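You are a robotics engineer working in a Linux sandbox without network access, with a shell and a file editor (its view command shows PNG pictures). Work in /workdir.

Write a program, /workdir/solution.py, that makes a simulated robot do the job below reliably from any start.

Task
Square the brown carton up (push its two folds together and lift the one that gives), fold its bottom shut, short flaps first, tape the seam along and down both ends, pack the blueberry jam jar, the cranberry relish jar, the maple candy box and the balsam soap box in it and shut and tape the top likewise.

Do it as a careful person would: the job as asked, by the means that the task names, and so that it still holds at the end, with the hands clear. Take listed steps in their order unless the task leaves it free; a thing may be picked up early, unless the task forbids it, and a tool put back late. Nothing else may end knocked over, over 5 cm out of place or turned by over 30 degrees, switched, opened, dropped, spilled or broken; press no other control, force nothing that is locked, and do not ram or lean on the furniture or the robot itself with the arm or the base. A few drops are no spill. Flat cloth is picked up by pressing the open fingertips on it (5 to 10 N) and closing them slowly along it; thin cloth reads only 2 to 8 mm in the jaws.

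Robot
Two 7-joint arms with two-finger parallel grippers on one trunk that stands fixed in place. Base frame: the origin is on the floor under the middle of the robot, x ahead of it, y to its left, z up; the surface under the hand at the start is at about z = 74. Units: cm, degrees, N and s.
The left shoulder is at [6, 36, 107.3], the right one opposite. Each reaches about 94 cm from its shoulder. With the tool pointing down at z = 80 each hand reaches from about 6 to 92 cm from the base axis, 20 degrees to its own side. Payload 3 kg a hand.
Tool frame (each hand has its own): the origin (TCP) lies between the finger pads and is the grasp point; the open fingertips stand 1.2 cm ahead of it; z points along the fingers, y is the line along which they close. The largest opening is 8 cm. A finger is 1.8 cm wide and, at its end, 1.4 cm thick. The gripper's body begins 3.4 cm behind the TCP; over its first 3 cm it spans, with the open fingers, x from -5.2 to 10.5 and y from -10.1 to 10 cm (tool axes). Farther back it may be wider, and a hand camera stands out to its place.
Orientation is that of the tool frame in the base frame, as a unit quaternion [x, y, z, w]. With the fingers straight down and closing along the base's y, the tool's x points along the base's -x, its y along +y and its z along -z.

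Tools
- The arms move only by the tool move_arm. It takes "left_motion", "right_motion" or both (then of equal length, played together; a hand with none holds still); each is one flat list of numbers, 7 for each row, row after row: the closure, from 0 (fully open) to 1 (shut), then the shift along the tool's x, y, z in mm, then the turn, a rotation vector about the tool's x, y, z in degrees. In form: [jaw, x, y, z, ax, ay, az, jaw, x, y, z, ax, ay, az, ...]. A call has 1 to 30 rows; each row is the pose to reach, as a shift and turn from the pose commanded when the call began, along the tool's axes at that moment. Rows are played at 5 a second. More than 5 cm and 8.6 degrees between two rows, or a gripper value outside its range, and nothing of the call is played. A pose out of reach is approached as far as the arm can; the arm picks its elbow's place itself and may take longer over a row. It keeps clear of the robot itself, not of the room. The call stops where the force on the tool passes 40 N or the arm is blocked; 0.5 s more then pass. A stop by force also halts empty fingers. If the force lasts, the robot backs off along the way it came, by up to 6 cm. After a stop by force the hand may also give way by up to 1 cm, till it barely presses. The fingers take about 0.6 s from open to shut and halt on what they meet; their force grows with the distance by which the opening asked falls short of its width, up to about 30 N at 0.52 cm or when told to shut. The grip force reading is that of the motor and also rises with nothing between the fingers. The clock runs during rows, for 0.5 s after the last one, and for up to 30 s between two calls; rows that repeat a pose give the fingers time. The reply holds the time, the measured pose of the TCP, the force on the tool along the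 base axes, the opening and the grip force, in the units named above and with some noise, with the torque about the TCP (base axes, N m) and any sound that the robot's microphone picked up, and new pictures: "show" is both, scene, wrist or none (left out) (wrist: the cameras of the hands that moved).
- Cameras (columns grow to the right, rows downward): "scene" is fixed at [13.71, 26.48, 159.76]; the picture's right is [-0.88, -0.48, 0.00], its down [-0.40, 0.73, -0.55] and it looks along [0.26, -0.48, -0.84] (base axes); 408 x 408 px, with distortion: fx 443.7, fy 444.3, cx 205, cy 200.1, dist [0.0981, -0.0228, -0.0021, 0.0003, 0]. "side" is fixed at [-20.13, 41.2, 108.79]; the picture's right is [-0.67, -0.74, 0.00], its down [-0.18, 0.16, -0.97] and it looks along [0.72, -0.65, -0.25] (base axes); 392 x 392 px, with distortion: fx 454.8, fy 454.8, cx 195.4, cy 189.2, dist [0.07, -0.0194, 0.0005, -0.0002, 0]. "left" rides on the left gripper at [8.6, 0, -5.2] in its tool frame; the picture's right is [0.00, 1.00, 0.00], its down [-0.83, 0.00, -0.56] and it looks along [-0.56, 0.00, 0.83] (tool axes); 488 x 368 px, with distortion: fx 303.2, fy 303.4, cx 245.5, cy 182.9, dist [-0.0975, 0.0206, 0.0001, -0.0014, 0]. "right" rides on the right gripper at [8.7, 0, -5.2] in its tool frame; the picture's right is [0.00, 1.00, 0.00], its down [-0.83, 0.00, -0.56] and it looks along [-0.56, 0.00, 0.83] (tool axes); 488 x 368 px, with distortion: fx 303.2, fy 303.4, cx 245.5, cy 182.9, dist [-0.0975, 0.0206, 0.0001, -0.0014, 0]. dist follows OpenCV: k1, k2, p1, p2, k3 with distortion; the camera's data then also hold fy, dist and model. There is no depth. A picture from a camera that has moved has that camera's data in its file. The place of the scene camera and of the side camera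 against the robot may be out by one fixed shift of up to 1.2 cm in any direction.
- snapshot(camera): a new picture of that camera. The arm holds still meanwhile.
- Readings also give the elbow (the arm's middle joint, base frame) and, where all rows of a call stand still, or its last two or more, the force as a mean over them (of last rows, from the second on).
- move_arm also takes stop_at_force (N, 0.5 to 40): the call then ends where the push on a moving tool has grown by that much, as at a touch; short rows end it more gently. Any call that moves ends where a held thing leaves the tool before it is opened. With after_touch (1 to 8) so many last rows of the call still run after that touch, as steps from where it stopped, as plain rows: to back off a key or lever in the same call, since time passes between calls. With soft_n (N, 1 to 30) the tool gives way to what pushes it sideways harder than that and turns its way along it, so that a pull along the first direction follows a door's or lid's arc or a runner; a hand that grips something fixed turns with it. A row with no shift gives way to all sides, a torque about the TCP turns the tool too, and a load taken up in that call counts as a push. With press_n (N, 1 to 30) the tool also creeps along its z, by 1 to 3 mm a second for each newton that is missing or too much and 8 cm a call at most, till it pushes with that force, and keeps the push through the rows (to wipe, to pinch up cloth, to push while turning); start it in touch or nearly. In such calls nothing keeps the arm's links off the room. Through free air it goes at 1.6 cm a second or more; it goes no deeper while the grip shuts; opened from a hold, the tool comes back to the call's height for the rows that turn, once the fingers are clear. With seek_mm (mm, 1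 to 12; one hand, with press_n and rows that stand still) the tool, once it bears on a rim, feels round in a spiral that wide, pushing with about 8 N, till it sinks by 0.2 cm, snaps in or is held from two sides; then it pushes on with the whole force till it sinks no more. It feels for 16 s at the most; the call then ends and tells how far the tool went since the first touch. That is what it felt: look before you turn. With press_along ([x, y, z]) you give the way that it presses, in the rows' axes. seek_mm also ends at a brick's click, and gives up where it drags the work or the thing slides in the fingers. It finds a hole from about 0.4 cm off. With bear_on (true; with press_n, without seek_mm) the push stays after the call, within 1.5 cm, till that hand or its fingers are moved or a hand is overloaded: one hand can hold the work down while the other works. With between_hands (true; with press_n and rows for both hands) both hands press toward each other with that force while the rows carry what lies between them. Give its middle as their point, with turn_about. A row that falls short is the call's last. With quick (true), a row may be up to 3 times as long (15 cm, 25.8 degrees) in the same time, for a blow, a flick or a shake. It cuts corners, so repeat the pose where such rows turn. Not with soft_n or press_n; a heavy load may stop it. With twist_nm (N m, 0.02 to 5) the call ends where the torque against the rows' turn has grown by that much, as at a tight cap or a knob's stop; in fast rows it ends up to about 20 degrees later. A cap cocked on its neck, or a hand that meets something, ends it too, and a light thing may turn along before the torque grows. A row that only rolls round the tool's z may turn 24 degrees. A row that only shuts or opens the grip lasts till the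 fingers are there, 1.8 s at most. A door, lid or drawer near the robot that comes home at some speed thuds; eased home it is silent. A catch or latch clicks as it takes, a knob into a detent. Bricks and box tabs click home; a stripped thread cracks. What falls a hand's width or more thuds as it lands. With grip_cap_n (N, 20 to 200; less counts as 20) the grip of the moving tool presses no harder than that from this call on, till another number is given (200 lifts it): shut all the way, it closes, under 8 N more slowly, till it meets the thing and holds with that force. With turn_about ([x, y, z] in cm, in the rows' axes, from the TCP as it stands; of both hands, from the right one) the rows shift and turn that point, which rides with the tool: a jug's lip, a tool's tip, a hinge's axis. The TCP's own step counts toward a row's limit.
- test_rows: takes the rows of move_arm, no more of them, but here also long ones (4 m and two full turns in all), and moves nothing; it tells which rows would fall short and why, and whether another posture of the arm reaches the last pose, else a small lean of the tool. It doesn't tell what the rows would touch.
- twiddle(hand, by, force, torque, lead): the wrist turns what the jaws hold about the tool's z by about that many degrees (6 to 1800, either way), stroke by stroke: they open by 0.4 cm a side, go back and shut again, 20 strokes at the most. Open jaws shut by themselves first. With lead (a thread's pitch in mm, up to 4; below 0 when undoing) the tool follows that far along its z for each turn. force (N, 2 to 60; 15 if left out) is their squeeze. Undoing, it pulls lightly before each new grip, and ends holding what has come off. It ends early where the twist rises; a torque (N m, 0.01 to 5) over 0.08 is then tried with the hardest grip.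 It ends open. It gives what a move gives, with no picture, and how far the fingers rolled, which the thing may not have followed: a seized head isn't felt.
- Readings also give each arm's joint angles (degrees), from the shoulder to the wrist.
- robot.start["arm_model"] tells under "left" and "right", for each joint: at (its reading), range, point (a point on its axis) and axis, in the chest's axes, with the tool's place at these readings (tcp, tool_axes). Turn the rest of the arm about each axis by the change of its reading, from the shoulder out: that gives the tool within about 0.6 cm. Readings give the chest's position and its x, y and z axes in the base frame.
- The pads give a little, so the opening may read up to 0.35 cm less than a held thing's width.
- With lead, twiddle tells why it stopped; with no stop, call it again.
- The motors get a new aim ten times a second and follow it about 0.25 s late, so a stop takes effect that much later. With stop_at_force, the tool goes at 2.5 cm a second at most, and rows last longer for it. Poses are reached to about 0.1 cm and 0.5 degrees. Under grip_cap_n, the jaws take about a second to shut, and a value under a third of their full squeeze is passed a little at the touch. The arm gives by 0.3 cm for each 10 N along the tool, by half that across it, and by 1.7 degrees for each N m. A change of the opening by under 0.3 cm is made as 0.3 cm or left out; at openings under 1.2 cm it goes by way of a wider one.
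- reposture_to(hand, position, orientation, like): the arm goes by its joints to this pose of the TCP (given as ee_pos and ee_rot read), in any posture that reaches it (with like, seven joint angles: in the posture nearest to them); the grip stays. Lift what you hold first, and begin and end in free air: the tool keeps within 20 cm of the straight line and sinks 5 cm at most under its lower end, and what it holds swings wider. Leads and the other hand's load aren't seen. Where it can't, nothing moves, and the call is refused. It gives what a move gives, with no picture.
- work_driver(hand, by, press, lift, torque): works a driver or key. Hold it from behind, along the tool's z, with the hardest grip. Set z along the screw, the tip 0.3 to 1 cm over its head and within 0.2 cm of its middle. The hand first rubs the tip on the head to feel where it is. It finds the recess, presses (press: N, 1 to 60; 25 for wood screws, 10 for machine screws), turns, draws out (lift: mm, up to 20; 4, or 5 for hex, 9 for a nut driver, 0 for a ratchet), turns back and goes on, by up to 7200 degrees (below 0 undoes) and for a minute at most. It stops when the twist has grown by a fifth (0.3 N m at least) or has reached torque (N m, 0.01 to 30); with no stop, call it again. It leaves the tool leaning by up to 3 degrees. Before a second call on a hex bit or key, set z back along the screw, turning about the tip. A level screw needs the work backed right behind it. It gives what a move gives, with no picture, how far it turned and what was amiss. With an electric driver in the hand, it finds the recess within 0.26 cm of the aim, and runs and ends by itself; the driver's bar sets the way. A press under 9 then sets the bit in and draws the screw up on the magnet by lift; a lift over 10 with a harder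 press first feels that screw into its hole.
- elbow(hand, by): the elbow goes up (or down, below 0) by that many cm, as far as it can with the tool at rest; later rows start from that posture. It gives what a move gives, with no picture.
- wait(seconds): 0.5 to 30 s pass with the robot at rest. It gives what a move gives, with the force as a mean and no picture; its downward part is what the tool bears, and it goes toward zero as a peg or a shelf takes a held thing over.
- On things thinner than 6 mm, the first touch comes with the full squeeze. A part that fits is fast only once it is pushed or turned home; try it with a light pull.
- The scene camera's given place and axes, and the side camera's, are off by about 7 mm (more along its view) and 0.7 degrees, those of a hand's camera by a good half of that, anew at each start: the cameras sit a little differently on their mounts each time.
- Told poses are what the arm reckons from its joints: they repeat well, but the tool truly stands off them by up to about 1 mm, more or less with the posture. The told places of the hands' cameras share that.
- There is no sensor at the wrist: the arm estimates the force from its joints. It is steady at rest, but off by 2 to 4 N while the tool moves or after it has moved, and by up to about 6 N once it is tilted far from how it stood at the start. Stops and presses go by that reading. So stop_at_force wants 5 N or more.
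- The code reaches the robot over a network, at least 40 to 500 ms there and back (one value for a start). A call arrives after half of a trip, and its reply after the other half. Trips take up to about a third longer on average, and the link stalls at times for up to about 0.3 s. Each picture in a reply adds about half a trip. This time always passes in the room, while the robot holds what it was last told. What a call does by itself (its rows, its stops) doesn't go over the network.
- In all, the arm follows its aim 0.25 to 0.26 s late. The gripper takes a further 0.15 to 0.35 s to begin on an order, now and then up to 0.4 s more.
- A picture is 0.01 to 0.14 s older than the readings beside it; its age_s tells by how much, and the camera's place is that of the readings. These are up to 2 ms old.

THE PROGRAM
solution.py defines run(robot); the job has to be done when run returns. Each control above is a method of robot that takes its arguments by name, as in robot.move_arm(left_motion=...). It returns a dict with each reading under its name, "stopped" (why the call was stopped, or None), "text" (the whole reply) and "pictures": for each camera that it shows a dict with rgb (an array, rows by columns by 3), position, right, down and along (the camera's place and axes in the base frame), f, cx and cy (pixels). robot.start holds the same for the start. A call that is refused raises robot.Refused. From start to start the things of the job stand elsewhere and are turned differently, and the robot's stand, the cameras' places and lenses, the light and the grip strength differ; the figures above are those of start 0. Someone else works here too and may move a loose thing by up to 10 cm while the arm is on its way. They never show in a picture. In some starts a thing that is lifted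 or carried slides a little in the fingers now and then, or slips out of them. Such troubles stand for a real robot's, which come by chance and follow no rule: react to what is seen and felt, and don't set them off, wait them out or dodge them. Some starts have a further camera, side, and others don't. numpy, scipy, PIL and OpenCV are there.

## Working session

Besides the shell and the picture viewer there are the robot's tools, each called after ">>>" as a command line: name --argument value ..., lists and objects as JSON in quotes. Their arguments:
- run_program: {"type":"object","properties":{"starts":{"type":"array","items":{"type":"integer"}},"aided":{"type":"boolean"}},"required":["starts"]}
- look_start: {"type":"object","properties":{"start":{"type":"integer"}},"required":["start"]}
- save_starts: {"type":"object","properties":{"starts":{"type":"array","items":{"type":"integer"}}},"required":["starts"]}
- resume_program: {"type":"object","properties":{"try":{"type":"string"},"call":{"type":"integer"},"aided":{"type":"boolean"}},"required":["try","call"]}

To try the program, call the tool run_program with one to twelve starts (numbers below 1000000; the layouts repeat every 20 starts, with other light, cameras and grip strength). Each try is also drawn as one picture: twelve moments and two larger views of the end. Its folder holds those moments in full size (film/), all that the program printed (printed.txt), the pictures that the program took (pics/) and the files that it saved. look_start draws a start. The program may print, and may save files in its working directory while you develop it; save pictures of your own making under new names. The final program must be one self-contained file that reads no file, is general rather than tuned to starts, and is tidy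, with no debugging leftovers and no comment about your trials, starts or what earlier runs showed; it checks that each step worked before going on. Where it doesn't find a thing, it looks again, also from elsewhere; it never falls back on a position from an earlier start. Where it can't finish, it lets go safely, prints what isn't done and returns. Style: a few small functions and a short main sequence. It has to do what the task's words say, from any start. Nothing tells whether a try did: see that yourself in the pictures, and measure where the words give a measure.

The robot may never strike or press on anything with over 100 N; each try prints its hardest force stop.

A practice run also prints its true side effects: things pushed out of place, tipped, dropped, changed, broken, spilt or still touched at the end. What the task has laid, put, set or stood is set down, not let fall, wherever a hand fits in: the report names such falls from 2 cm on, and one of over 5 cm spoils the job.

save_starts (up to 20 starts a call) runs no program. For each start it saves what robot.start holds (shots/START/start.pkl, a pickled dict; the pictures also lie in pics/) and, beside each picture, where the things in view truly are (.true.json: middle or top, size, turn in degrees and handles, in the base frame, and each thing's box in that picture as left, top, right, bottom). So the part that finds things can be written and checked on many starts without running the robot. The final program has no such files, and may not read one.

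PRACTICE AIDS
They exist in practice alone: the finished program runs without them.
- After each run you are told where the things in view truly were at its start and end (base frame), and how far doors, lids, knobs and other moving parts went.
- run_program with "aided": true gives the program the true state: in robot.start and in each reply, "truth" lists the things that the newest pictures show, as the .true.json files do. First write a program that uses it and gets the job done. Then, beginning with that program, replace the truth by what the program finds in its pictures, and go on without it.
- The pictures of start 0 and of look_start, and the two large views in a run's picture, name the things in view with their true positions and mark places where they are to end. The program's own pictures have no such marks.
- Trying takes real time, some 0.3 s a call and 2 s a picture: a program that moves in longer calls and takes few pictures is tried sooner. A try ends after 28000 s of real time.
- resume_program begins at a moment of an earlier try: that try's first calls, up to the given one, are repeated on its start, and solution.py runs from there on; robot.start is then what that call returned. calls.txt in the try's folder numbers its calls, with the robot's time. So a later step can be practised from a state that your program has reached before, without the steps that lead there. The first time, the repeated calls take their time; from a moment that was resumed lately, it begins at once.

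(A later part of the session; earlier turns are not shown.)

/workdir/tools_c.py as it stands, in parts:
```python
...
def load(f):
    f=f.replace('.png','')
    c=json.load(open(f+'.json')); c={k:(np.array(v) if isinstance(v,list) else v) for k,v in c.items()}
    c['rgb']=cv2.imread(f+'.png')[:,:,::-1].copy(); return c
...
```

```bash
cd /workdir; python3 - <<'EOF'
import pickle
s=pickle.load(open('/workdir/shots/0/start.pkl','rb'))
for h in ('left','right'):
    m=s['arm_model'][h]
    print(h,[ (j['range']) for j in (m['joints'] if 'joints' in m else m) ] if not isinstance(m,dict) or 'joints' in m else m.keys())
EOF
cat kin.py | head -60; cat bk.py | head -60
```

```text
left dict_keys(['at', 'range', 'point', 'axis', 'slides', 'tcp', 'tool_axes'])
right dict_keys(['at', 'range', 'point', 'axis', 'slides', 'tcp', 'tool_axes'])
import numpy as np, pickle
from scipy.spatial.transform import Rotation as Rot
exec(open('/workdir/lib0.py').read())
def skew(a): return np.array([[0,-a[2],a[1]],[a[2],0,-a[0]],[-a[1],a[0],0]])
class Arm:
    def __init__(s,start,h):
        m=start['arm_model'][h]; s.h=h
        s.at=np.array(m['at']); s.ax=np.array([unit(a) for a in m['axis']]); s.pt=np.array(m['point'])+np.array(start['chest position'])
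        s.rng=np.array(m['range']); s.tcp=np.array(m['tcp'])+np.array(start['chest position']); s.T=np.array(m['tool_axes']).T
        s.K=[skew(a) for a in s.ax]; s.K2=[k@k for k in s.K]
    def fk(s,q):
        R=np.eye(3); p=np.zeros(3); A=np.zeros((7,3)); P=np.zeros((7,3)); d=np.radians(q-s.at); sn=np.sin(d); cs=1-np.cos(d)
        for i in range(7):
            A[i]=R@s.ax[i]; P[i]=R@s.pt[i]+p
            R=R@(np.eye(3)+sn[i]*s.K[i]+cs[i]*s.K2[i]); p=P[i]-R@s.pt[i]
        return R@s.tcp+p,R@s.T,A,P
    def ik(s,p,R,q,n=60,mid=0.0):
        q=np.array(q,float); c=s.rng.mean(1); w=(s.rng[:,1]-s.rng[:,0])/2
        for it in range(n):
            p0,R0,A,P=s.fk(q); M=R@R0.T
            e=np.r_[p-p0,20*Rot.from_matrix(M).as_rotvec()]
            ok=np.linalg.norm(e)<0.05
            if ok and (not mid or it>n//2): break
            J=np.vstack([np.cross(A,p0-P).T,20*A.T]); Ji=J.T@np.linalg.inv(J@J.T+0.5*np.eye(6))
            dq=Ji@e
            if mid and it<=n//2:
                x=(q-c)/w; g=-mid*x**7*3; dq+=g-np.linalg.pinv(J)@(J@g)
            m=np.abs(dq).max(); dq*=min(1,0.3/max(m,1e-9))
            q=np.clip(q+np.degrees(dq),s.rng[:,0],s.rng[:,1])
        return q,np.linalg.norm(e)
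    def margin(s,q): return np.minimum(q-s.rng[:,0],s.rng[:,1]-q).min()
    def sols(s,p,R,n=30,seed=0):
        rg=np.random.default_rng(seed); out=[]
        for i in range(n):
            q0=s.rng[:,0]+(0.1+0.8*rg.random(7))*(s.rng[:,1]-s.rng[:,0]); q0[0]*=0.5;q0[2]*=0.6
            q,e=s.ik(p,R,q0,60,0.3)
            if e<0.1 and not any(np.abs(q-o).max()<25 for o in out): out.append(q)
        return sorted(out,key=lambda q:-s.margin(q))
    def track(s,path,q,mid=0.0):
        Q=[]
        for p,R in path:
            q,e=s.ik(p,R,q,12,mid)
            if e>0.3: return Q,False
            Q.append(q)
        return Q,True
S=pickle.load(open('/workdir/shots/14/start.pkl','rb')); AR={h:Arm(S,h) for h in('left','right')}
import numpy as np,pickle
from scipy.spatial.transform import Rotation as Rot
exec(open('/workdir/lib0.py').read().split('class Rig')[0])
sn=lambda d:np.sin(np.radians(d)); cs=lambda d:np.cos(np.radians(d))
def hd(yaw): return V(cs(yaw),sn(yaw),0)
class BArm:
    def __init__(s,start,h):
        m=start['arm_model'][h]; c=np.array(start['chest position']); s.h=h
        s.at=np.array(m['at']); s.ax=np.array([unit(a) for a in m['axis']]); s.pt=np.array(m['point'])+c
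        s.lo,s.hi=np.array(m['range']).T; s.tcp=np.array(m['tcp'])+c; s.T=np.array(m['tool_axes']).T
        s.K=[np.cross(np.eye(3),a) for a in s.ax]
    def fk(s,q):
        n=len(q); R=np.tile(np.eye(3),(n,1,1)); p=np.zeros((n,3)); A=np.zeros((n,7,3)); P=A.copy(); d=np.radians(q-s.at)[:,:,None,None]
        for i,K in enumerate(s.K):
            A[:,i]=R@s.ax[i]; P[:,i]=R@s.pt[i]+p
            R=R@(np.eye(3)+np.sin(d[:,i])*K+(1-np.cos(d[:,i]))*(K@K)); p=P[:,i]-R@s.pt[i]
        return R@s.tcp+p,R@s.T,A,P
    def ik(s,p,R,q,n=40,mid=0.3):
        for it in range(n+1):
            p0,R0,A,P=s.fk(q)
            e=np.c_[p-p0,20*Rot.from_matrix(R@R0.transpose(0,2,1)).as_rotvec()]
            if it==n: break
            Jt=np.concatenate([np.cross(A,p0[:,None]-P),20*A],2); J=Jt.transpose(0,2,1); Ji=Jt@np.linalg.inv(J@Jt+0.3*np.eye(6))
            dq=(Ji@e[:,:,None])[:,:,0]
            if it<n-3:
                g=-mid*3*((2*q-s.lo-s.hi)/(s.hi-s.lo))**7; dq+=g-(Ji@(J@g[:,:,None]))[:,:,0]
            dq*=np.minimum(1,0.4/np.maximum(np.abs(dq).max(1,keepdims=True),1e-9))
            q=np.clip(q+np.degrees(dq),s.lo,s.hi)
        return q,np.linalg.norm(e,axis=1),P
    def paths(s,path,n=60,k0=0,q0=None):
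        """returns Q (m,len,7), P (m,len,7,3), margin for postures that follow the path"""
        q=s.lo+(0.1+0.8*np.random.default_rng(0).random((n,7)))*(s.hi-s.lo); q[:,0]*=0.6
        if q0 is not None: q=np.array([q0],float)
        q,e,P=s.ik(*path[k0][:2],q,30); q=q[e<0.2]
        if not len(q): return None
        Q=np.zeros((len(q),len(path),7)); PP=np.zeros((len(q),len(path),7,3)); ok=np.ones(len(q),bool)
        for idx in(range(k0,len(path)),range(k0,-1,-1)):
            x=q
            for i in idx:
                x0=x; x,e,P=s.ik(*path[i][:2],x,6,0.1); ok&=(e<0.3)&(np.abs(x-x0).max(1)<45); Q[:,i]=x; PP[:,i]=P
        if not ok.any(): return None
        Q=Q[ok]; return Q,PP[ok],np.minimum(Q-s.lo,s.hi-Q).min((1,2))
S=pickle.load(open('/workdir/shots/14/start.pkl','rb')); BA={h:BArm(S,h) for h in('left','right')}
def best(h,path,k0=0,zel=98,n=60):
    r=BA[h].paths(path,n,k0)
    if r is None: return -1,None,None
    Q,P,m=r; sg=1 if h=='left' else -1
    ok=(P[:,:,3,2].min(1)>zel)&((sg*P[:,:,3,1]).min(1)>14)&(P[:,:,4,2].min(1)>84)
    if not ok.any(): return -2,None,None
    i=np.argmax(np.where(ok,m,-9)); return m[i],Q[i],P[i]
def gunpath(c,dy,ztop,flip,beta,gx=-4):
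    d=hd(dy); out=[]
    for s_,z,ph in [(-12.6,-5,90),(-12.6,-2,90),(-12.6,1.2,85),(-8,1.2,75),(-4,1.2,65),(0,1.2,55),(4,1.2,45),(8,1.2,37),(12.6,1.2,30),(12.6,-2,30),(12.6,-5,30),(12.6,-5,45),(12.6,-5,60)]:
        xg=-(cs(ph)*d+sn(ph)*Z); yg=cs(ph)*Z-sn(ph)*d; zg=np.cross(xg,yg)
        p=V(*c,ztop)+d*s_+Z*z-(14.15-gx)*xg+3.35*yg
        out.append((p,frame(-zg*cs(beta)+xg*sn(beta),yg*flip)))
    return out
```

```bash
cd /workdir && wc -l src/*.py && cat src/p0.py src/p1.py
```

```text
   70 src/dev.py
   88 src/p0.py
   96 src/p1.py
  134 src/p2.py
  275 src/p3.py
  209 src/p4.py
  159 src/p5.py
  116 src/p6.py
   39 src/p7.py
   13 src/t1.py
   15 src/t2.py
 1214 total
"""Sets a flat carton up, tapes its bottom, packs four goods in it and tapes its top.

Units are cm, degrees and N, in the robot's base frame.
"""
from collections import namedtuple
from contextlib import suppress
from itertools import zip_longest

import cv2
import numpy as np
from scipy import ndimage
from scipy.spatial.transform import Rotation

X, Y, Z = np.eye(3)
HANDS = ('left', 'right')
SIDE = {'left': -1, 'right': 1}     # the end of the carton that each hand works at
TABLE = 74.0


class Trouble(Exception):
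    """A step did not work."""


class Slip(Trouble):
    """What was carried has left the fingers."""


# ---------------------------------------------------------------- geometry

def vec(*values):
    return np.array(values, float)


def sin(angle):
    return np.sin(np.radians(angle))


def cos(angle):
    return np.cos(np.radians(angle))


def wrap(angle, period=360):
    return (angle + period / 2) % period - period / 2


def norm(v):
    return float(np.linalg.norm(v))


def heading(yaw):
    return vec(cos(yaw), sin(yaw), 0)


def at_height(point, z):
    return vec(point[0], point[1], z)


def turn(axis, angle):
    return Rotation.from_rotvec(axis / norm(axis) * np.radians(angle)).as_matrix()


def rotvec(R):
    return np.degrees(Rotation.from_matrix(R).as_rotvec())


def tool_axes(z, x):
    """The orientation with the fingers along z and the camera's side toward x."""
    z = z / norm(z)
    y = np.cross(z, x)
    y /= norm(y)
    return np.column_stack([np.cross(y, z), y, z])


def pitched(yaw, pitch=0):
    """Fingers down, the camera's side toward yaw and raised by pitch."""
    return tool_axes(heading(yaw) * sin(pitch) - Z * cos(pitch), heading(yaw))


class Frame:
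    """A carton's frame: s runs along it from its left end to its right, v across it away from the robot."""

    def __init__(self, place, z):
        self.place, self.z = place, z
        self.u, self.t = heading(place[2]), heading(place[2] + 90)

    def at(self, s, v, z=0):
        return at_height(self.place, self.z + z) + self.u * s + self.t * v


# ---------------------------------------------------------------- vision

class View:
    """A picture with its camera and its colour masks."""

    def __init__(self, picture, gains, offset):
        self.axes = np.column_stack([picture[k] for k in ('right', 'down', 'along')])
        self.eye = vec(*picture['position']) + self.axes @ offset
        self.focal = vec(picture['f'], picture['fy'])
        self.middle = vec(picture['cx'], picture['cy'])
        self.dist = vec(*picture['dist'])
        rgb = cv2.GaussianBlur((picture['rgb'] * gains / 255).astype(np.float32), (0, 0), 0.8)
        hue, sat, light = cv2.split(cv2.cvtColor(rgb, cv2.COLOR_RGB2HSV))
        hue, self.sat, self.light = (hue + 60) % 360 - 60, sat, light
        masks = {'warm': (hue > 11) & (hue < 80) & (sat > 0.05),
                 'red': (hue > -35) & (hue < 14) & (sat > 0.22),
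                 'green': (hue > 65) & (hue < 182) & (sat > 0.1)}
        masks = {k: cv2.morphologyEx(m.astype(np.float32), cv2.MORPH_CLOSE, np.ones((5, 5)))
                 for k, m in masks.items()}
        masks.update({'not ' + k: 1 - m for k, m in masks.items()})
        masks['table'] = ((hue > 178) & (hue < 280) & (sat > 0.06) & (light > 0.12)).astype(np.float32)
        rows, columns = np.indices(hue.shape)
        fingers = (rows - self.middle[1] > 0.2 * self.focal[1]) & (abs(columns - self.middle[0]) > 0.3 * self.focal[0])
        masks['bare'] = masks['table'] * ~fingers
        self.masks = {k: cv2.GaussianBlur(m, (0, 0), 1.5) for k, m in masks.items()}

    def pixels(self, points):
        local = (points - self.eye) @ self.axes
        flat = np.clip(local[..., :2] / np.maximum(local[..., 2:], 1e-3), -1.5, 1.5)
        x, y = flat[..., 0], flat[..., 1]
        k1, k2, p1, p2, k3 = self.dist
        r = x * x + y * y
        gain = 1 + r * (k1 + r * (k2 + r * k3))
        bent = np.stack([x * gain + 2 * p1 * x * y + p2 * (r + 2 * x * x),
                         y * gain + 2 * p2 * x * y + p1 * (r + 2 * y * y)], -1)
        return (bent * self.focal + self.middle).astype(np.float32)

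    def sample(self, image, points):
        """The image's values at a table of points in space; 0 outside the picture."""
        return cv2.remap(image, self.pixels(points), None, cv2.INTER_LINEAR)


def white_balance(picture):
    """Colour gains that take most of a camera's cast out, judged by the blue table top."""
    rgb = cv2.blur(picture['rgb'], (5, 5)).reshape(-1, 3) + 1.0
    rgb = rgb[rgb.max(1) > 60]
    blue = rgb[:, 2] / rgb[:, 0]
    table = np.median(rgb[blue > np.quantile(blue, 0.7)], 0)
    return (vec(0.8, 1, 1.22) * table[1] / table) ** 0.6


# An outline has rows of x, y, z and the outward normal's x, y, in the thing's own frame.
Shape = namedtuple('Shape', 'outline colour around')


def disc(radius, z, x=0, y=0):
    return np.array([(x + radius * cos(a), y + radius * sin(a), z, cos(a), sin(a)) for a in range(0, 360, 15)])


def oblong(length, width, z, x=0, y=0):
    ends = [(x + s * length / 2, y + k * width, z, s, 0) for s in (-1, 1) for k in np.linspace(-0.4, 0.4, 7)]
    sides = [(x + k * length, y + s * width / 2, z, 0, s) for s in (-1, 1) for k in np.linspace(-0.44, 0.44, 9)]
    return np.array(ends + sides)


def placed(points, places):
    """Points of a thing in the base frame, for each place (x, y, yaw, shear)."""
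    x, y, yaw, shear = np.atleast_2d(places).T[:, :, None]
    u = np.stack([cos(yaw), sin(yaw), 0 * yaw], -1)
    v = np.stack([-sin(yaw + shear), cos(yaw + shear), 0 * yaw], -1)
    return np.stack([x, y, 0 * x], -1) + u * points[:, :1] + v * points[:, 1:2] + Z * points[:, 2:3]


def match(views, shape, places, margin=0.5):
    """For each place, the share of the outline that has the thing's colour inside and its surroundings' outside."""
    points, step = shape.outline[:, :3], np.c_[shape.outline[:, 3:], np.zeros(len(shape.outline))] * margin
    inside, outside = placed(points - step, places), placed(points + step, places)
    seen = [v.sample(v.masks[shape.colour], inside) * v.sample(v.masks[shape.around], outside) for v in views]
    return np.max(seen, 0).mean(1)


def fit(views, shape, guess, spread, taken=(), slack=0.5):
    """The place within about spread of guess, and off the taken points, that matches best, and its match."""
    random = np.random.default_rng(0)
    size = np.abs(shape.outline[:, :2]).max()
    places = guess + random.uniform(-1, 1, (12000, 4)) * spread
    for margin in np.geomspace(min(size / 2, 3), slack / 2, 10):
        score = match(views, shape, places, margin)
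        for point in taken:
            score[np.hypot(*(places[:, :2] - point[:2]).T) < 4.5] = 0
        best = places[np.argsort(-score)[:40]]
        scatter = np.minimum(spread, vec(1, 1, 60 / size, 60 / size) * margin)
        places = best.repeat(25, 0) + random.normal(size=(1000, 4)) * scatter * random.random((1000, 1)) ** 2
    return best[0], match(views, shape, best[0], slack)[0]
```

```bash
cd /workdir && cat src/p2.py src/p3.py
```

```text
# ---------------------------------------------------------------- the arms

# A pose of a tool; what is left out stays as it is.
Pose = namedtuple('Pose', 'p R jaw', defaults=(None, None, None))
CAMERA = vec(8.65, 0, -5.2)         # a wrist camera's place in its tool's frame
ELBOW_UP = {'left': (20, 15, 10, 115, 0, 65, 0), 'right': (-20, -15, -10, 115, 0, 65, 0)}


def raised(pose, by):
    return pose._replace(p=pose.p + Z * by)


def azimuth(hand, point):
    """The direction from the hand's shoulder to a point."""
    return np.degrees(np.arctan2(point[1] + 36 * SIDE[hand], point[0] - 6))


def camera_at(eye, yaw=180, pitch=34):
    """The pose that puts the wrist camera at eye; with this pitch it looks straight down."""
    R = pitched(yaw, pitch)
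    return Pose(eye - R @ CAMERA, R, 0)


class Rig:
    """Moves the two tools through poses in the base frame and takes pictures with them."""

    def __init__(self, robot):
        self.robot, self.state = robot, robot.start
        self.aim = {h: self.measured(h, 0) for h in HANDS}
        self.gains, self.offset = {}, {h: np.zeros(3) for h in HANDS}
        self.seen = None

    def measured(self, hand, jaw):
        return Pose(vec(*self.state[hand + '_ee_pos']), Rotation.from_quat(self.state[hand + '_ee_rot']).as_matrix(), jaw)

    def force(self, hand):
        return vec(*self.state[hand + '_contact_force'])

    def opening(self, hand):
        return self.state[hand + '_opening']

    def rows(self, ways, step, swing):
        """Cuts the hands' ways into rows of at most step cm and swing degrees, in time with each other."""
        rows = {h: [self.aim[h]] for h in ways}
        for goals in zip_longest(*ways.values(), fillvalue=Pose()):
            legs = {h: (rows[h][-1], Pose(*(a if b is None else b for a, b in zip(rows[h][-1], goal))))
                    for h, goal in zip(ways, goals)}
            count = 1 + int(max(max(norm(b.p - a.p) / step, norm(rotvec(a.R.T @ b.R)) / swing) for a, b in legs.values()))
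            for h, (a, b) in legs.items():
                spin = Rotation.from_matrix(a.R.T @ b.R).as_rotvec()
                rows[h] += [Pose(a.p + (b.p - a.p) * k, a.R @ Rotation.from_rotvec(spin * k).as_matrix(),
                                 a.jaw + (b.jaw - a.jaw) * k) for k in np.arange(1, count + 1) / count]
        return {h: r[1:] for h, r in rows.items()}

    def play(self, rows, options):
        """Plays up to 30 rows. Returns why they were not carried out in full, or None."""
        motions = {}
        for h, poses in rows.items():
            p, R, _ = self.aim[h]
            motions[h + '_motion'] = [float(v) for q in poses for v in (q.jaw, *(R.T @ (q.p - p) * 10), *rotvec(R.T @ q.R))]
        self.state = self.robot.move_arm(**motions, **options)
        self.aim.update({h: poses[-1] for h, poses in rows.items()})
        lines = self.state['text'].split('\n')
        problem = self.state['stopped']
        for h in HANDS:
            now = self.measured(h, self.aim[h].jaw)
            short = [line for line in lines if line.startswith(h + ' hand out of reach')]
            if short and (norm(now.p - self.aim[h].p) > 1 or norm(rotvec(now.R.T @ self.aim[h].R)) > 5):
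                problem = problem or short[0]
            if short or (self.state['stopped'] and (h in rows or 'measured' in self.state['stopped'])):
                self.aim[h] = now
        return problem

    def attempt(self, ways, step=3.5, swing=8, **options):
        """Moves the hands along their ways. Returns why they did not get to the end, or None."""
        rows = self.rows(ways, step, swing)
        for first in range(0, len(rows[next(iter(ways))]), 30):
            problem = self.play({h: r[first:first + 30] for h, r in rows.items()}, options)
            if problem:
                return problem

    def move(self, ways, **options):
        problem = self.attempt(ways, **options)
        if problem:
            raise Trouble(problem)

    def go(self, hand, *way, **options):
        self.move({hand: way}, **options)

    def both(self, way, **options):
        """Moves both hands, each along way(hand)."""
        self.move({h: way(h) for h in HANDS}, **options)

    def here(self, hand, shift):
        return Pose(self.aim[hand].p + shift)

    def jaws(self, hands, jaw, force=200):
        for h in hands:
            self.aim[h] = self.aim[h]._replace(jaw=jaw)
        self.move({h: [Pose()] * 6 for h in hands}, grip_cap_n=force)

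    def wait(self, seconds):
        self.state = self.robot.wait(seconds=seconds)

    def swing(self, hand, pose, like=None):
        """Takes a hand through free air to a pose, by its joints and into a good posture."""
        try:
            self.state = self.robot.reposture_to(hand=hand, position=pose.p.tolist(), like=list(like or ELBOW_UP[hand]),
                                                 orientation=Rotation.from_matrix(pose.R).as_quat().tolist())
        except self.robot.Refused as why:
            raise Trouble(why)
        self.aim[hand] = self.measured(hand, self.aim[hand].jaw)
        if self.state['stopped']:
            raise Trouble(self.state['stopped'])

    def rest(self, *hands):
        """Lifts hands over all things and puts them aside."""
        self.move({h: [Pose(at_height(self.aim[h].p, max(self.aim[h].p[2], 107)))] for h in hands}, step=4.5)
        for h in hands:
            self.swing(h, Pose(vec(46, {'left': 22, 'right': -56}[h], 110), pitched(180)))

    def view(self, hand):
        picture = self.robot.snapshot(camera=hand)['pictures'][hand]
        if hand not in self.gains:
            self.gains[hand] = white_balance(picture)
        self.seen = View(picture, self.gains[hand], self.offset[hand])
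        return self.seen

    def look(self, hand, eye, yaw=180, pitch=34):
        """A picture from eye, or from as near to it as the arm gets."""
        self.attempt({hand: [camera_at(eye, yaw, pitch)]}, step=4.5)
        return self.view(hand)


# ---------------------------------------------------------------- the things on the table

# discs (x, y, radius) cover a thing's footprint; width is where it is gripped.
Thing = namedtuple('Thing', 'shape discs top length width hand')
GUN = 'tape gun'
THINGS = {
    GUN: Thing(Shape(np.r_[disc(3.6, 79.7, 3.65, 0.9), oblong(13, 2.2, 78, -8.8, -1.8)], 'red', 'not red'),
               vec((3.65, 0.9, 5.4), (13, -4, 2.6), (-14, -1.8, 1.6), (-10, -1.8, 1.6), (-5, -1.8, 1.6)), 79.8, 30.7, 2.2, 'right'),
    'maple candy box': Thing(Shape(oblong(9, 5, 77), 'warm', 'table'), vec((-2.2, 0, 3), (2.2, 0, 3)), 77, 9, 5, 'left'),
    'balsam soap box': Thing(Shape(oblong(7.5, 4.8, 77), 'green', 'table'), vec((-1.5, 0, 2.9), (1.5, 0, 2.9)), 77, 7.5, 4.8, 'left'),
    'cranberry relish jar': Thing(Shape(disc(2.7, 79.6), 'red', 'table'), vec((0, 0, 2.7)), 79.6, 5.2, 5.2, 'left'),
    'blueberry jam jar': Thing(Shape(disc(2.7, 79.6), 'warm', 'table'), vec((0, 0, 2.7)), 79.6, 5.2, 5.2, 'left'),
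}
SHEET = Shape(oblong(37.2, 26.3, 74.9), 'warm', 'table')
ANYWHERE = vec(52, -15, 0, 0), vec(30, 58, 180, 0)
NEARBY = vec(13, 13, 180, 0)
# The table's plane in cells of 1 cm.
CELLS = np.stack(np.meshgrid(np.arange(10., 95), np.arange(-90., 55), [TABLE], indexing='ij'), -1)[:, :, 0]


def cells_under(place, first, last, half_width):
    frame = Frame(place, TABLE)
    s, v = ((CELLS - frame.at(0, 0)) @ axis for axis in (frame.u, frame.t))
    return (s > first) & (s < last) & (abs(v) < half_width)


def cells_near(name, place, margin):
    discs = THINGS[name].discs
    gaps = np.linalg.norm((CELLS[:, :, None] - placed(discs, place)[0])[..., :2], axis=-1) - discs[:, 2]
    return gaps.min(-1) < margin


def room(cells, name, places):
    """How far a thing at each of these places stays from the marked cells."""
    discs = THINGS[name].discs
    index = np.moveaxis(placed(discs, places) - CELLS[0, 0], -1, 0)[:2]
    return (ndimage.map_coordinates(ndimage.distance_transform_edt(~cells), index, order=1) - discs[:, 2]).min(1)


def survey(rig, hands=HANDS):
    """Pictures of the whole table."""
    views = []
    for x, pitch in ((44, 34), (54, 14)):
        rig.attempt({h: [camera_at(vec(x, {'left': 10, 'right': -44}[h], 120), 180, pitch)] for h in hands}, step=4.5)
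        views += [rig.view(h) for h in hands]
    return views


def find_sheet(views, guess, spread):
    """The flat carton's place, with the slots of its upper layer toward its left end, or None."""
    place, score = fit(views, SHEET, guess, spread)
    grid = np.array([(s, v, 74.8) for v in (-11, -9, -7, 7, 9, 11) for s in np.arange(-5, -2, 0.1)])
    dark = []
    for flip in (0, 180):
        light = [v.sample(v.light, placed(grid, place + vec(0, 0, flip, 0))).reshape(6, -1) for v in views]
        dark.append(np.median(np.vstack([1 - (a.min(1) + 0.01) / (np.median(a, 1) + 0.01) for a in light]), 1).max())
    place[2] = wrap(place[2] + 180 * np.argmax(dark) + 90) - 90
    return place if score > 0.45 else None


class Scene:
    """What is known of the table and the things on it."""

    def __init__(self):
        self.places = {}            # of the gun and the goods
        self.carton = self.work = None      # the carton's place, and where it is folded and taped
        self.edge = self.free = None        # the table's near edge and its bare cells
        self.held = self.grasp = None       # what is carried, and the pose in which it was gripped
        self.gun_home = None        # where the gun belongs, while it is elsewhere

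    def others(self, name):
        return {other: place for other, place in self.places.items() if other != name}

    def taken(self, name):
        return [point for other, place in self.others(name).items() for point in placed(THINGS[other].discs, place)[0]]

    def search(self, rig, name, views=()):
        """Finds a thing anywhere on the table, from new viewpoints where these views do not show it."""
        hand = THINGS[name].hand
        for eye in (None, vec(46, 20, 118), vec(62, 4, 118), vec(38, 0, 118), vec(60, 26, 118)):
            if eye is not None:
                eye = eye if hand == 'left' else vec(eye[0], -eye[1] - 36, eye[2])
                views = [rig.look(hand, eye, azimuth(hand, eye) + 120)]
            if views:
                place, score = fit(views, THINGS[name].shape, *ANYWHERE, self.taken(name), slack=1.2)
                if score > 0.6:
                    self.places[name] = place
                    return
        raise Trouble(f'the {name} is not in sight')

    def inspect(self, rig, name, bearing=100):
        """Looks straight down at a thing, following it if it has been moved. Returns the view."""
        thing = THINGS[name]
        for _ in range(5):
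            guess = self.places[name]
            eye = at_height(guess, 105)
            view = rig.look(thing.hand, eye, azimuth(thing.hand, eye) + bearing)
            place, score = fit([view], thing.shape, guess, NEARBY, self.taken(name))
            if score < 0.6:
                self.search(rig, name)
                continue
            self.places[name] = place
            if norm((place - guess)[:2]) < 3:
                return view
        raise Trouble(f'the {name} is not to be made out')

    def calibrate(self, rig, name):
        """Finds how far a wrist camera is out sideways, by seeing one thing from two directions."""
        hand = THINGS[name].hand
        for _ in range(3):
            seen = [(self.inspect(rig, name, bearing).axes[:2, :2], self.places[name][:2]) for bearing in (140, 60)]
            error = np.linalg.solve(seen[0][0] - seen[1][0], seen[0][1] - seen[1][1])
            if norm(error) < 1.3:
                rig.offset[hand][:2] -= error
                self.places[name][:2] -= seen[1][0] @ error
                return
        raise Trouble(f'the {hand} camera sees the {name} in two places')


def look_round(rig, scene):
    """Finds the things, maps the table and chooses the work place."""
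    rig.rest(*HANDS)
    views = survey(rig)
    scene.carton = find_sheet(views, *ANYWHERE)
    if scene.carton is None:
        views += [rig.look(h, vec(50, -18 * SIDE[h] - 10, 126), 150) for h in HANDS]
        scene.carton = find_sheet(views, *ANYWHERE)
    if scene.carton is None:
        raise Trouble('the flat carton is not in sight')
    for name in THINGS:
        scene.search(rig, name, views)
    bare = np.max([v.sample(v.masks['bare'], CELLS) for v in views], 0) > 0.5
    bare |= cells_under(scene.carton, -19, 19, 13.5) & (bare.sum(1) > 25)[:, None]
    scene.edge = CELLS[np.flatnonzero(bare[:45].sum(1) < 30).max(initial=0), 0, 0] + 0.5
    for name, place in scene.places.items():
        bare |= cells_near(name, place, 2.5)
    scene.free = ndimage.binary_closing(bare, iterations=2) & (CELLS[..., 0] > scene.edge)
    scene.calibrate(rig, GUN)
    scene.calibrate(rig, min(scene.others(GUN), key=lambda name: norm(scene.places[name][:2] - (45, 15))))
    scene.work = work_place(scene.edge, scene.places[GUN])


def work_place(edge, gun):
    """Where both arms reach the standing carton well, clear of the table's edge and of the tape gun."""
    if edge > 32:
        return vec(edge + 9, max(-34, gun[1] + 24), -90, 0)
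    return vec(np.clip(edge + 20, 42.5, 44), max(-26, gun[1] + 24), -112, 0)


# ---------------------------------------------------------------- taking and setting down

def grasps(name, place, to_pack):
    """Ways to grip a thing. Goods for packing are held so that the hand need not go deep into the carton."""
    thing = THINGS[name]
    if name == GUN:
        return [Pose(Frame(place, 76.7).at(-4.5, -1.8), pitched(place[2] + 180, -15), 0.4)]
    if 'jar' in name:
        return [Pose(at_height(place, 79.8), pitched(azimuth('left', place) + a, 18), 0) for a in (80, 50, 110, 20, 140)]
    yaws = sorted((place[2], place[2] + 180), key=lambda yaw: abs(wrap(yaw - azimuth('left', place) - 125)))
    back, pitch = (thing.length / 2 - 0.7, 35) if to_pack else (0, 0)
    return [Pose(at_height(place, 76.9) - heading(yaw) * back, pitched(yaw, pitch), 1 - (thing.width + 1.7) / 8) for yaw in yaws]


def clearance(scene, name, grasp):
    """How far the hand's low parts stay from the other things, counted up to 1 cm."""
    finger = 4 * (1 - grasp.jaw) + 0.7
    parts = [(0, -finger, 1.2, 1), (0, finger, 1.2, 1), (-4.4, 0, -3.4, 1.6), (-1.5, -7.5, -3.7, 2.5), (-1.5, 7.5, -3.7, 2.5)]
    gaps = [1]
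    for other, place in scene.others(name).items():
        for *local, radius in parts:
            point = grasp.p + grasp.R @ local
            if point[2] < THINGS[other].top + 0.8:
                discs = THINGS[other].discs
                gaps.append(min(np.linalg.norm((placed(discs, place)[0] - point)[:, :2], axis=1) - discs[:, 2]) - radius)
    return min(gaps)


def holds(rig, name):
    return abs(rig.opening(THINGS[name].hand) - THINGS[name].width) < 0.55


def take(rig, scene, name, to_pack=False):
    """Grips a thing and lifts it a little."""
    thing, hand = THINGS[name], THINGS[name].hand
    failures = 0
    for _ in range(6):
        scene.inspect(rig, name)
        options = sorted(grasps(name, scene.places[name], to_pack), key=lambda g: -round(clearance(scene, name, g), 1))
        grasp = options[failures % len(options)]
        if rig.attempt({hand: [raised(grasp, 14), raised(grasp, 7)]}):
            failures += 1
        elif match([rig.view(hand)], thing.shape, scene.places[name])[0] > 0.25:
            if rig.attempt({hand: [grasp]}, step=1, stop_at_force=14):
                failures += 1
            else:
                rig.jaws([hand], 1, 200 if name == GUN else 20)
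                if holds(rig, name) and not rig.attempt({hand: [Pose(grasp.p + Z * 2)]}, step=1) and holds(rig, name):
                    scene.held, scene.grasp = name, grasp
                    if name == GUN and scene.gun_home is None:
                        scene.gun_home = scene.places[GUN]
                    return
                rig.attempt({hand: [Pose(grasp.p)]}, step=1, stop_at_force=8)
                rig.jaws([hand], grasp.jaw)
        rig.attempt({hand: [rig.here(hand, Z * 9)]})
    raise Trouble(f'the {name} could not be gripped')


def carry(rig, scene, *way, step=2.5, swing=6, **options):
    """Carries what is held along a way, and makes sure that it is still there."""
    name, hand = scene.held, THINGS[scene.held].hand
    problem = rig.attempt({hand: [pose._replace(jaw=1) for pose in way]}, step, swing, **options)
    if problem:
        rig.wait(1)
    if not holds(rig, name):
        scene.held = None
        rig.jaws([hand], scene.grasp.jaw)
        rig.rest(hand)
        raise Slip(f'the {name} slipped out of the fingers')
    if problem and 'stop_at_force' not in options:
        raise Trouble(problem)


def again(step, *arguments):
    """Does a step that carries something, and begins it anew where the thing slips out."""
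    for _ in range(3):
        try:
            return step(*arguments)
        except Slip as why:
            print(f'{why}; it is taken up again')
    return step(*arguments)


def set_down(rig, scene, pose):
    """Lowers what is held to a pose, or till it bears on something, and lets go."""
    hand = THINGS[scene.held].hand
    carry(rig, scene, raised(pose, 2))
    carry(rig, scene, pose, step=0.4, stop_at_force=8)
    rig.jaws([hand], pose.jaw)
    scene.held = None
    rig.go(hand, rig.here(hand, Z * 4), Pose(at_height(pose.p, 97)), step=2.5)


def lay_down(rig, scene, place, height):
    """Carries what is held at some height to a place on the table and sets it down there."""
    name, grasp, old = scene.held, scene.grasp, scene.places[scene.held]
    spin = turn(Z, place[2] - old[2])
    goal = Pose(at_height(place, 0) + spin @ (grasp.p - at_height(old, 0)), spin @ grasp.R, grasp.jaw)
    carry(rig, scene, raised(goal, height))
    set_down(rig, scene, goal)
    scene.places[name] = place
    if place is scene.gun_home:
        scene.gun_home = None


def spare_place(scene, name, zone, wish):
    """A place for a thing out of the zone: the one wished for, or else the nearest roomy one on the table."""
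    if room(zone, name, wish)[0] > 0:
        return wish
    places = np.c_[CELLS[..., :2].reshape(-1, 2), np.tile(wish[2:], (CELLS[..., 0].size, 1))]
    reach = np.hypot(places[:, 0] - 6, places[:, 1] + 36 * SIDE[THINGS[name].hand])
    crowd = np.any([cells_near(other, place, 0) for other, place in scene.others(name).items()], 0)
    to_border, to_others = room(~scene.free, name, places), room(crowd, name, places)
    good = (reach > 40) & (reach < 72) & (to_border > 1.5) & (to_others > 2.5) & (room(zone, name, places) > 1)
    cost = np.hypot(*(places - wish)[:, :2].T) + 8 * np.maximum(0, 5.5 - to_others) + 4 * np.maximum(0, 5 - to_border)
    if not good.any():
        raise Trouble(f'there is no room to put the {name} aside')
    return places[good][cost[good].argmin()]


def put_aside(rig, scene, name, zone):
    if room(zone, name, scene.places[name])[0] <= 0:
        take(rig, scene, name)
        carry(rig, scene, raised(scene.grasp, 7.5))
        lay_down(rig, scene, spare_place(scene, name, zone, scene.places[name]), 7.5)
```

```bash
cd /workdir && cat src/p4.py
```

```text
# ---------------------------------------------------------------- setting the carton up

LYING = Shape(oblong(22.7, 26.3, 89.6), 'warm', 'not warm')     # squared, on its side
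STANDING = Shape(oblong(22.7, 15.7, 100.2), 'warm', 'not warm')     # on end, all flaps straight


def sheet_route(scene):
    """Places through which the flat carton slides to where it is squared, short of what stands behind it."""
    gun = THINGS[GUN].discs
    y = (placed(gun, scene.places[GUN])[0, :, 1] + gun[:, 2]).max() + 27
    goal = vec(max(46, scene.edge + 13), max(y, -27) if y < -14 else -23, -96, 0)
    behind = ~scene.free & (CELLS[..., 0] > max(scene.carton[0], scene.edge + 25))
    route = []
    for k in np.linspace(0, 1, 13)[1:]:
        place = scene.carton + (goal - scene.carton) * vec(k, k ** 0.7, k ** 1.5, 0)
        while (cells_under(place, -19.5, 19.5, 14) & behind).any() and place[0] > scene.edge + 8:
            place[0] -= 0.5
        route.append(place)
    return route


def clear_room(rig, scene, route):
    """Puts aside what the carton or the hands would run into."""
    zone = np.any([cells_under(place, -19, 19, 13.5) for place in route], 0)
    again(put_aside, rig, scene, GUN, zone | cells_under(route[-1], 0, 26, 6))
    zone |= cells_under(route[-1], -34, 0, 6) | cells_under(route[-1], -26, 0, 13)
    zone |= cells_under(scene.work, -21, 21, 24) | cells_under(scene.work, -29, 0, 16)
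    for name in sorted(scene.others(GUN), key=lambda n: -scene.places[n][1]):
        again(put_aside, rig, scene, name, zone)


def view_sheet(rig, scene):
    rig.rest('left')
    for _ in range(3):
        eye = at_height(scene.carton, 118) - X * 2
        place = find_sheet([rig.look('right', eye, azimuth('right', eye) + 150)], scene.carton, vec(12, 12, 35, 0))
        if place is None:
            rig.rest('right')
            place = find_sheet(survey(rig), *ANYWHERE)
            rig.rest('left')
        if place is None:
            break
        moved, scene.carton = norm((place - scene.carton)[:2]), place
        if moved < 3:
            return
    raise Trouble('the flat carton is not in sight')


def drag_pose(place, end, hand, height):
    """A hand on the flat carton at a place, such that the hands stand abreast at the end of the slide."""
    yaw = place[2] - end[2] - 80
    return Pose(at_height(place, 75.9 + height) + heading(yaw) * 11 * SIDE[hand], pitched(yaw + 180, 10 * (hand == 'left')), 0.15)


def bring_sheet(rig, scene):
    """Slides the flat carton, with both hands pressing on it, to where it is squared."""
    route = sheet_route(scene)
    for _ in range(6):
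        clear_room(rig, scene, route)
        view_sheet(rig, scene)
        route = sheet_route(scene)
        if (abs(scene.carton - route[-1]) < vec(1.5, 1.5, 5, 1)).all():
            return
        clear_room(rig, scene, route)
        leg = [place for place in route if abs(place[2] - scene.carton[2]) < 36]
        end = leg[-1]
        rig.rest(*HANDS)
        rig.both(lambda h: [drag_pose(scene.carton, end, h, 14), drag_pose(scene.carton, end, h, 1.5)])
        rig.both(lambda h: [drag_pose(scene.carton, end, h, -0.45)] * 2, step=0.6)
        rig.both(lambda h: [drag_pose(place, end, h, -0.45) for place in leg], step=1.2, swing=4)
        rig.both(lambda h: [drag_pose(end, end, h, 2), drag_pose(end, end, h, 16)])
        scene.carton = end
    raise Trouble('the flat carton does not slide into place')


def left_fold_pose(sheet, angle, squeeze, lean):
    """The left fingertips against the lower fold, while the wall there stands at angle."""
    R = turn(sheet.t, -lean) @ pitched(sheet.place[2] + 180)
    height = 1.8 * sin(lean) - 0.1      # of the fingers' edge over the hinge
    if height > 0.35 * cos(angle):
        s = (height * cos(angle) - 0.35) / sin(angle)
    else:
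        s = min(0, (0.35 * cos(angle) - height) * sin(lean) / cos(lean) - 0.35 * sin(angle))
    return Pose(sheet.at(-18.5 + squeeze + s, 0, height + 0.35) - R @ vec(-0.9, 0, 1.2), R, 0.15)


def right_fold_pose(sheet, angle, squeeze, press=0):
    """The right fingertips in the notch of the fold that rises, while its wall stands at angle."""
    R = turn(sheet.t, 6) @ pitched(sheet.place[2] + 180)
    z = 0.35 + 15 * sin(angle) + max(0, -0.35 * cos(angle)) - press
    return Pose(sheet.at(3.5 + 15 * cos(angle) - squeeze, 0, z) - R @ vec(0.9, 0, 1.2), R, 0.15)


def open_sheet(rig, sheet):
    """Pushes the two folds together, lifts the one that gives, and bends it past square since it springs back."""
    def follow(steps, step):
        rig.move({'left': [left_fold_pose(sheet, angle, squeeze, lean) for angle, squeeze, lean, _ in steps],
                  'right': [right_fold_pose(sheet, angle, squeeze, press) for angle, squeeze, _, press in steps]}, step=step)

    rig.move({'left': [raised(left_fold_pose(sheet, 2, -1, 3), 12)], 'right': [raised(right_fold_pose(sheet, 2, -1), 12)]})
    follow([(2, -1, 3, 0)], 2)
    follow([(2, 1, 3, 0)] * 3, 0.5)
    follow([(10, 0.9, 3, 0), (15, 0.6, 3, 0), (20, 0.4, 3, 0), (20, 0.4, 3, 0)], 0.6)
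    follow([(30, 0.3, 3, 0), (40, 0.2, 8, 0.05), (50, 0.15, 17, 0.1), (60, 0.15, 24, 0.1), (70, 0.1, 30, 0.15),
            (80, 0.1, 30, 0.15), (88, 0.1, 30, 0.15)], 0.8)
    rig.go('left', rig.here('left', Z * 2 - sheet.u * 1.5), rig.here('left', Z * 14 - sheet.u * 5), step=1.5)
    rig.go('right', *[right_fold_pose(sheet, angle, 0, 0.35) for angle in range(90, 136, 5)], step=0.9)
    rig.wait(8)
    rig.go('right', *[right_fold_pose(sheet, angle, 0, 0.1) for angle in range(130, 84, -5)], step=0.9)
    rig.go('right', rig.here('right', Z + sheet.u * 2), rig.here('right', Z * 8 + sheet.u * 6), step=1.5)


def locate(rig, shape, guess, shear=0, good=0.6):
    """The carton's place, seen from straight above it, or None if it has not this shape."""
    z = min(shape.outline[0, 2] + 36, 131)
    for shift in (vec(-4.5, 0, 0), vec(-5, 4, 0), vec(0, -3, 2)):
        eye = at_height(guess, z) + shift
        place, score = fit([rig.look('right', eye, azimuth('right', eye) + 150)], shape, guess, vec(12, 12, 30, shear))
        if score > good:
            if norm((place - guess)[:2]) < 4:
                return place
            guess = place


def square_up(rig, scene):
    """Opens the flat carton into a tube, which lies on its side."""
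    for _ in range(3):
        bring_sheet(rig, scene)
        sheet = Frame(scene.carton, TABLE)
        try:
            open_sheet(rig, sheet)
        except Trouble as why:
            print('squaring is tried again:', why)
            rig.both(lambda h: [rig.here(h, Z + sheet.u * SIDE[h] * 2), rig.here(h, Z * 16 + sheet.u * SIDE[h] * 5)])
        rig.rest('left')
        place = locate(rig, LYING, vec(*sheet.at(-6.2, 0)[:2], scene.carton[2], 0), good=0.55)
        if place is not None:
            scene.carton = place
            return
    raise Trouble('the carton does not open')


def tip_up(rig, box, end):
    """Takes the lying carton by a short bottom flap and tips it up to stand at end."""
    middle = box.at(-0.3, 0, 7.85)
    grip = Pose(box.at(-11.5, -11.8, 12.3), pitched(box.place[2] + 90, 60), 0.65)
    before = grip._replace(p=grip.p - grip.R[:, 2] * 5)

    def tipped(angle, lift):
        spin = turn(box.u, -angle)
        centre = at_height(middle[:2] + (end - middle[:2]) * angle / 90, TABLE + 7.85 * cos(angle) + 13.2 * sin(angle) + lift)
        return Pose(centre + spin @ (grip.p - middle), spin @ grip.R)

    rig.rest('right')
    rig.swing('left', raised(before, 10), (25, 17, 54, 135, -88, 72, -45))
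    rig.go('left', before)
    rig.go('left', grip, step=1)
    rig.jaws(['left'], 1)
    if rig.opening('left') > 0.15:
        rig.attempt({'left': [tipped(angle, 0.4) for angle in range(0, 91, 10)] + [tipped(90, 0)]}, step=1.5, swing=5)
    rig.jaws(['left'], 0.7)
    if rig.aim['left'].p[2] < 96:
        rig.go('left', rig.here('left', -rig.aim['left'].R[:, 2] * 5))
    rig.rest('left')


def stand_up(rig, scene):
    """Stands the carton bottom up."""
    for _ in range(3):
        lying = scene.carton
        end = vec(max(scene.work[0], scene.edge + 12), lying[1])
        tip_up(rig, Frame(lying, TABLE), end)
        scene.carton = locate(rig, STANDING, vec(*end, lying[2] + 8, -16), shear=25)
        if scene.carton is not None:
            return
        scene.carton = locate(rig, LYING, lying, good=0.55)
        if scene.carton is None:
            break
    raise Trouble('the carton does not stand on end')


def pinch_pose(place, hand, z, jaw=None):
    """A hand over the middle of a short flap of the standing carton."""
    across = heading(place[2] + place[3])
    return Pose(Frame(place, z).at(11 * SIDE[hand], 0) + across * 0.17 * SIDE[hand], pitched(place[2] + place[3] - 90), jaw)


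def true_up(rig, scene):
    """Carries the standing carton by its short flaps to the work place and makes its corners square."""
    goal = scene.work
    for _ in range(4):
        place = scene.carton
        rig.both(lambda h: [pinch_pose(place, h, 109, 0.55), pinch_pose(place, h, 103)])
        if not rig.attempt({h: [pinch_pose(place, h, 98.3)] for h in HANDS}, step=1, stop_at_force=12):
            rig.jaws(HANDS, 1)
            beyond = goal - vec(0, 0, 0, np.clip(place[3] * 0.5 + np.sign(place[3]) * 5, -14, 14))
            way = [place + (beyond - place) * k for k in np.linspace(0, 1, 6)] + [beyond, goal]
            rig.attempt({h: [pinch_pose(p, h, 98.8) for p in way] + [pinch_pose(goal, h, 98.3)] for h in HANDS}, step=1.5, swing=5)
            rig.jaws(HANDS, 0.55)
        between = (rig.aim['left'].p + rig.aim['right'].p) / 2
        rig.both(lambda h: [rig.here(h, Z * 6)])
        rig.rest('left')
        scene.carton = locate(rig, STANDING, vec(*between[:2], goal[2], 0), shear=25)
        if scene.carton is None:
            break
        if (abs(scene.carton - goal) < vec(1.5, 2, 5, 3)).all():
            return
    raise Trouble('the carton does not stand square')
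```

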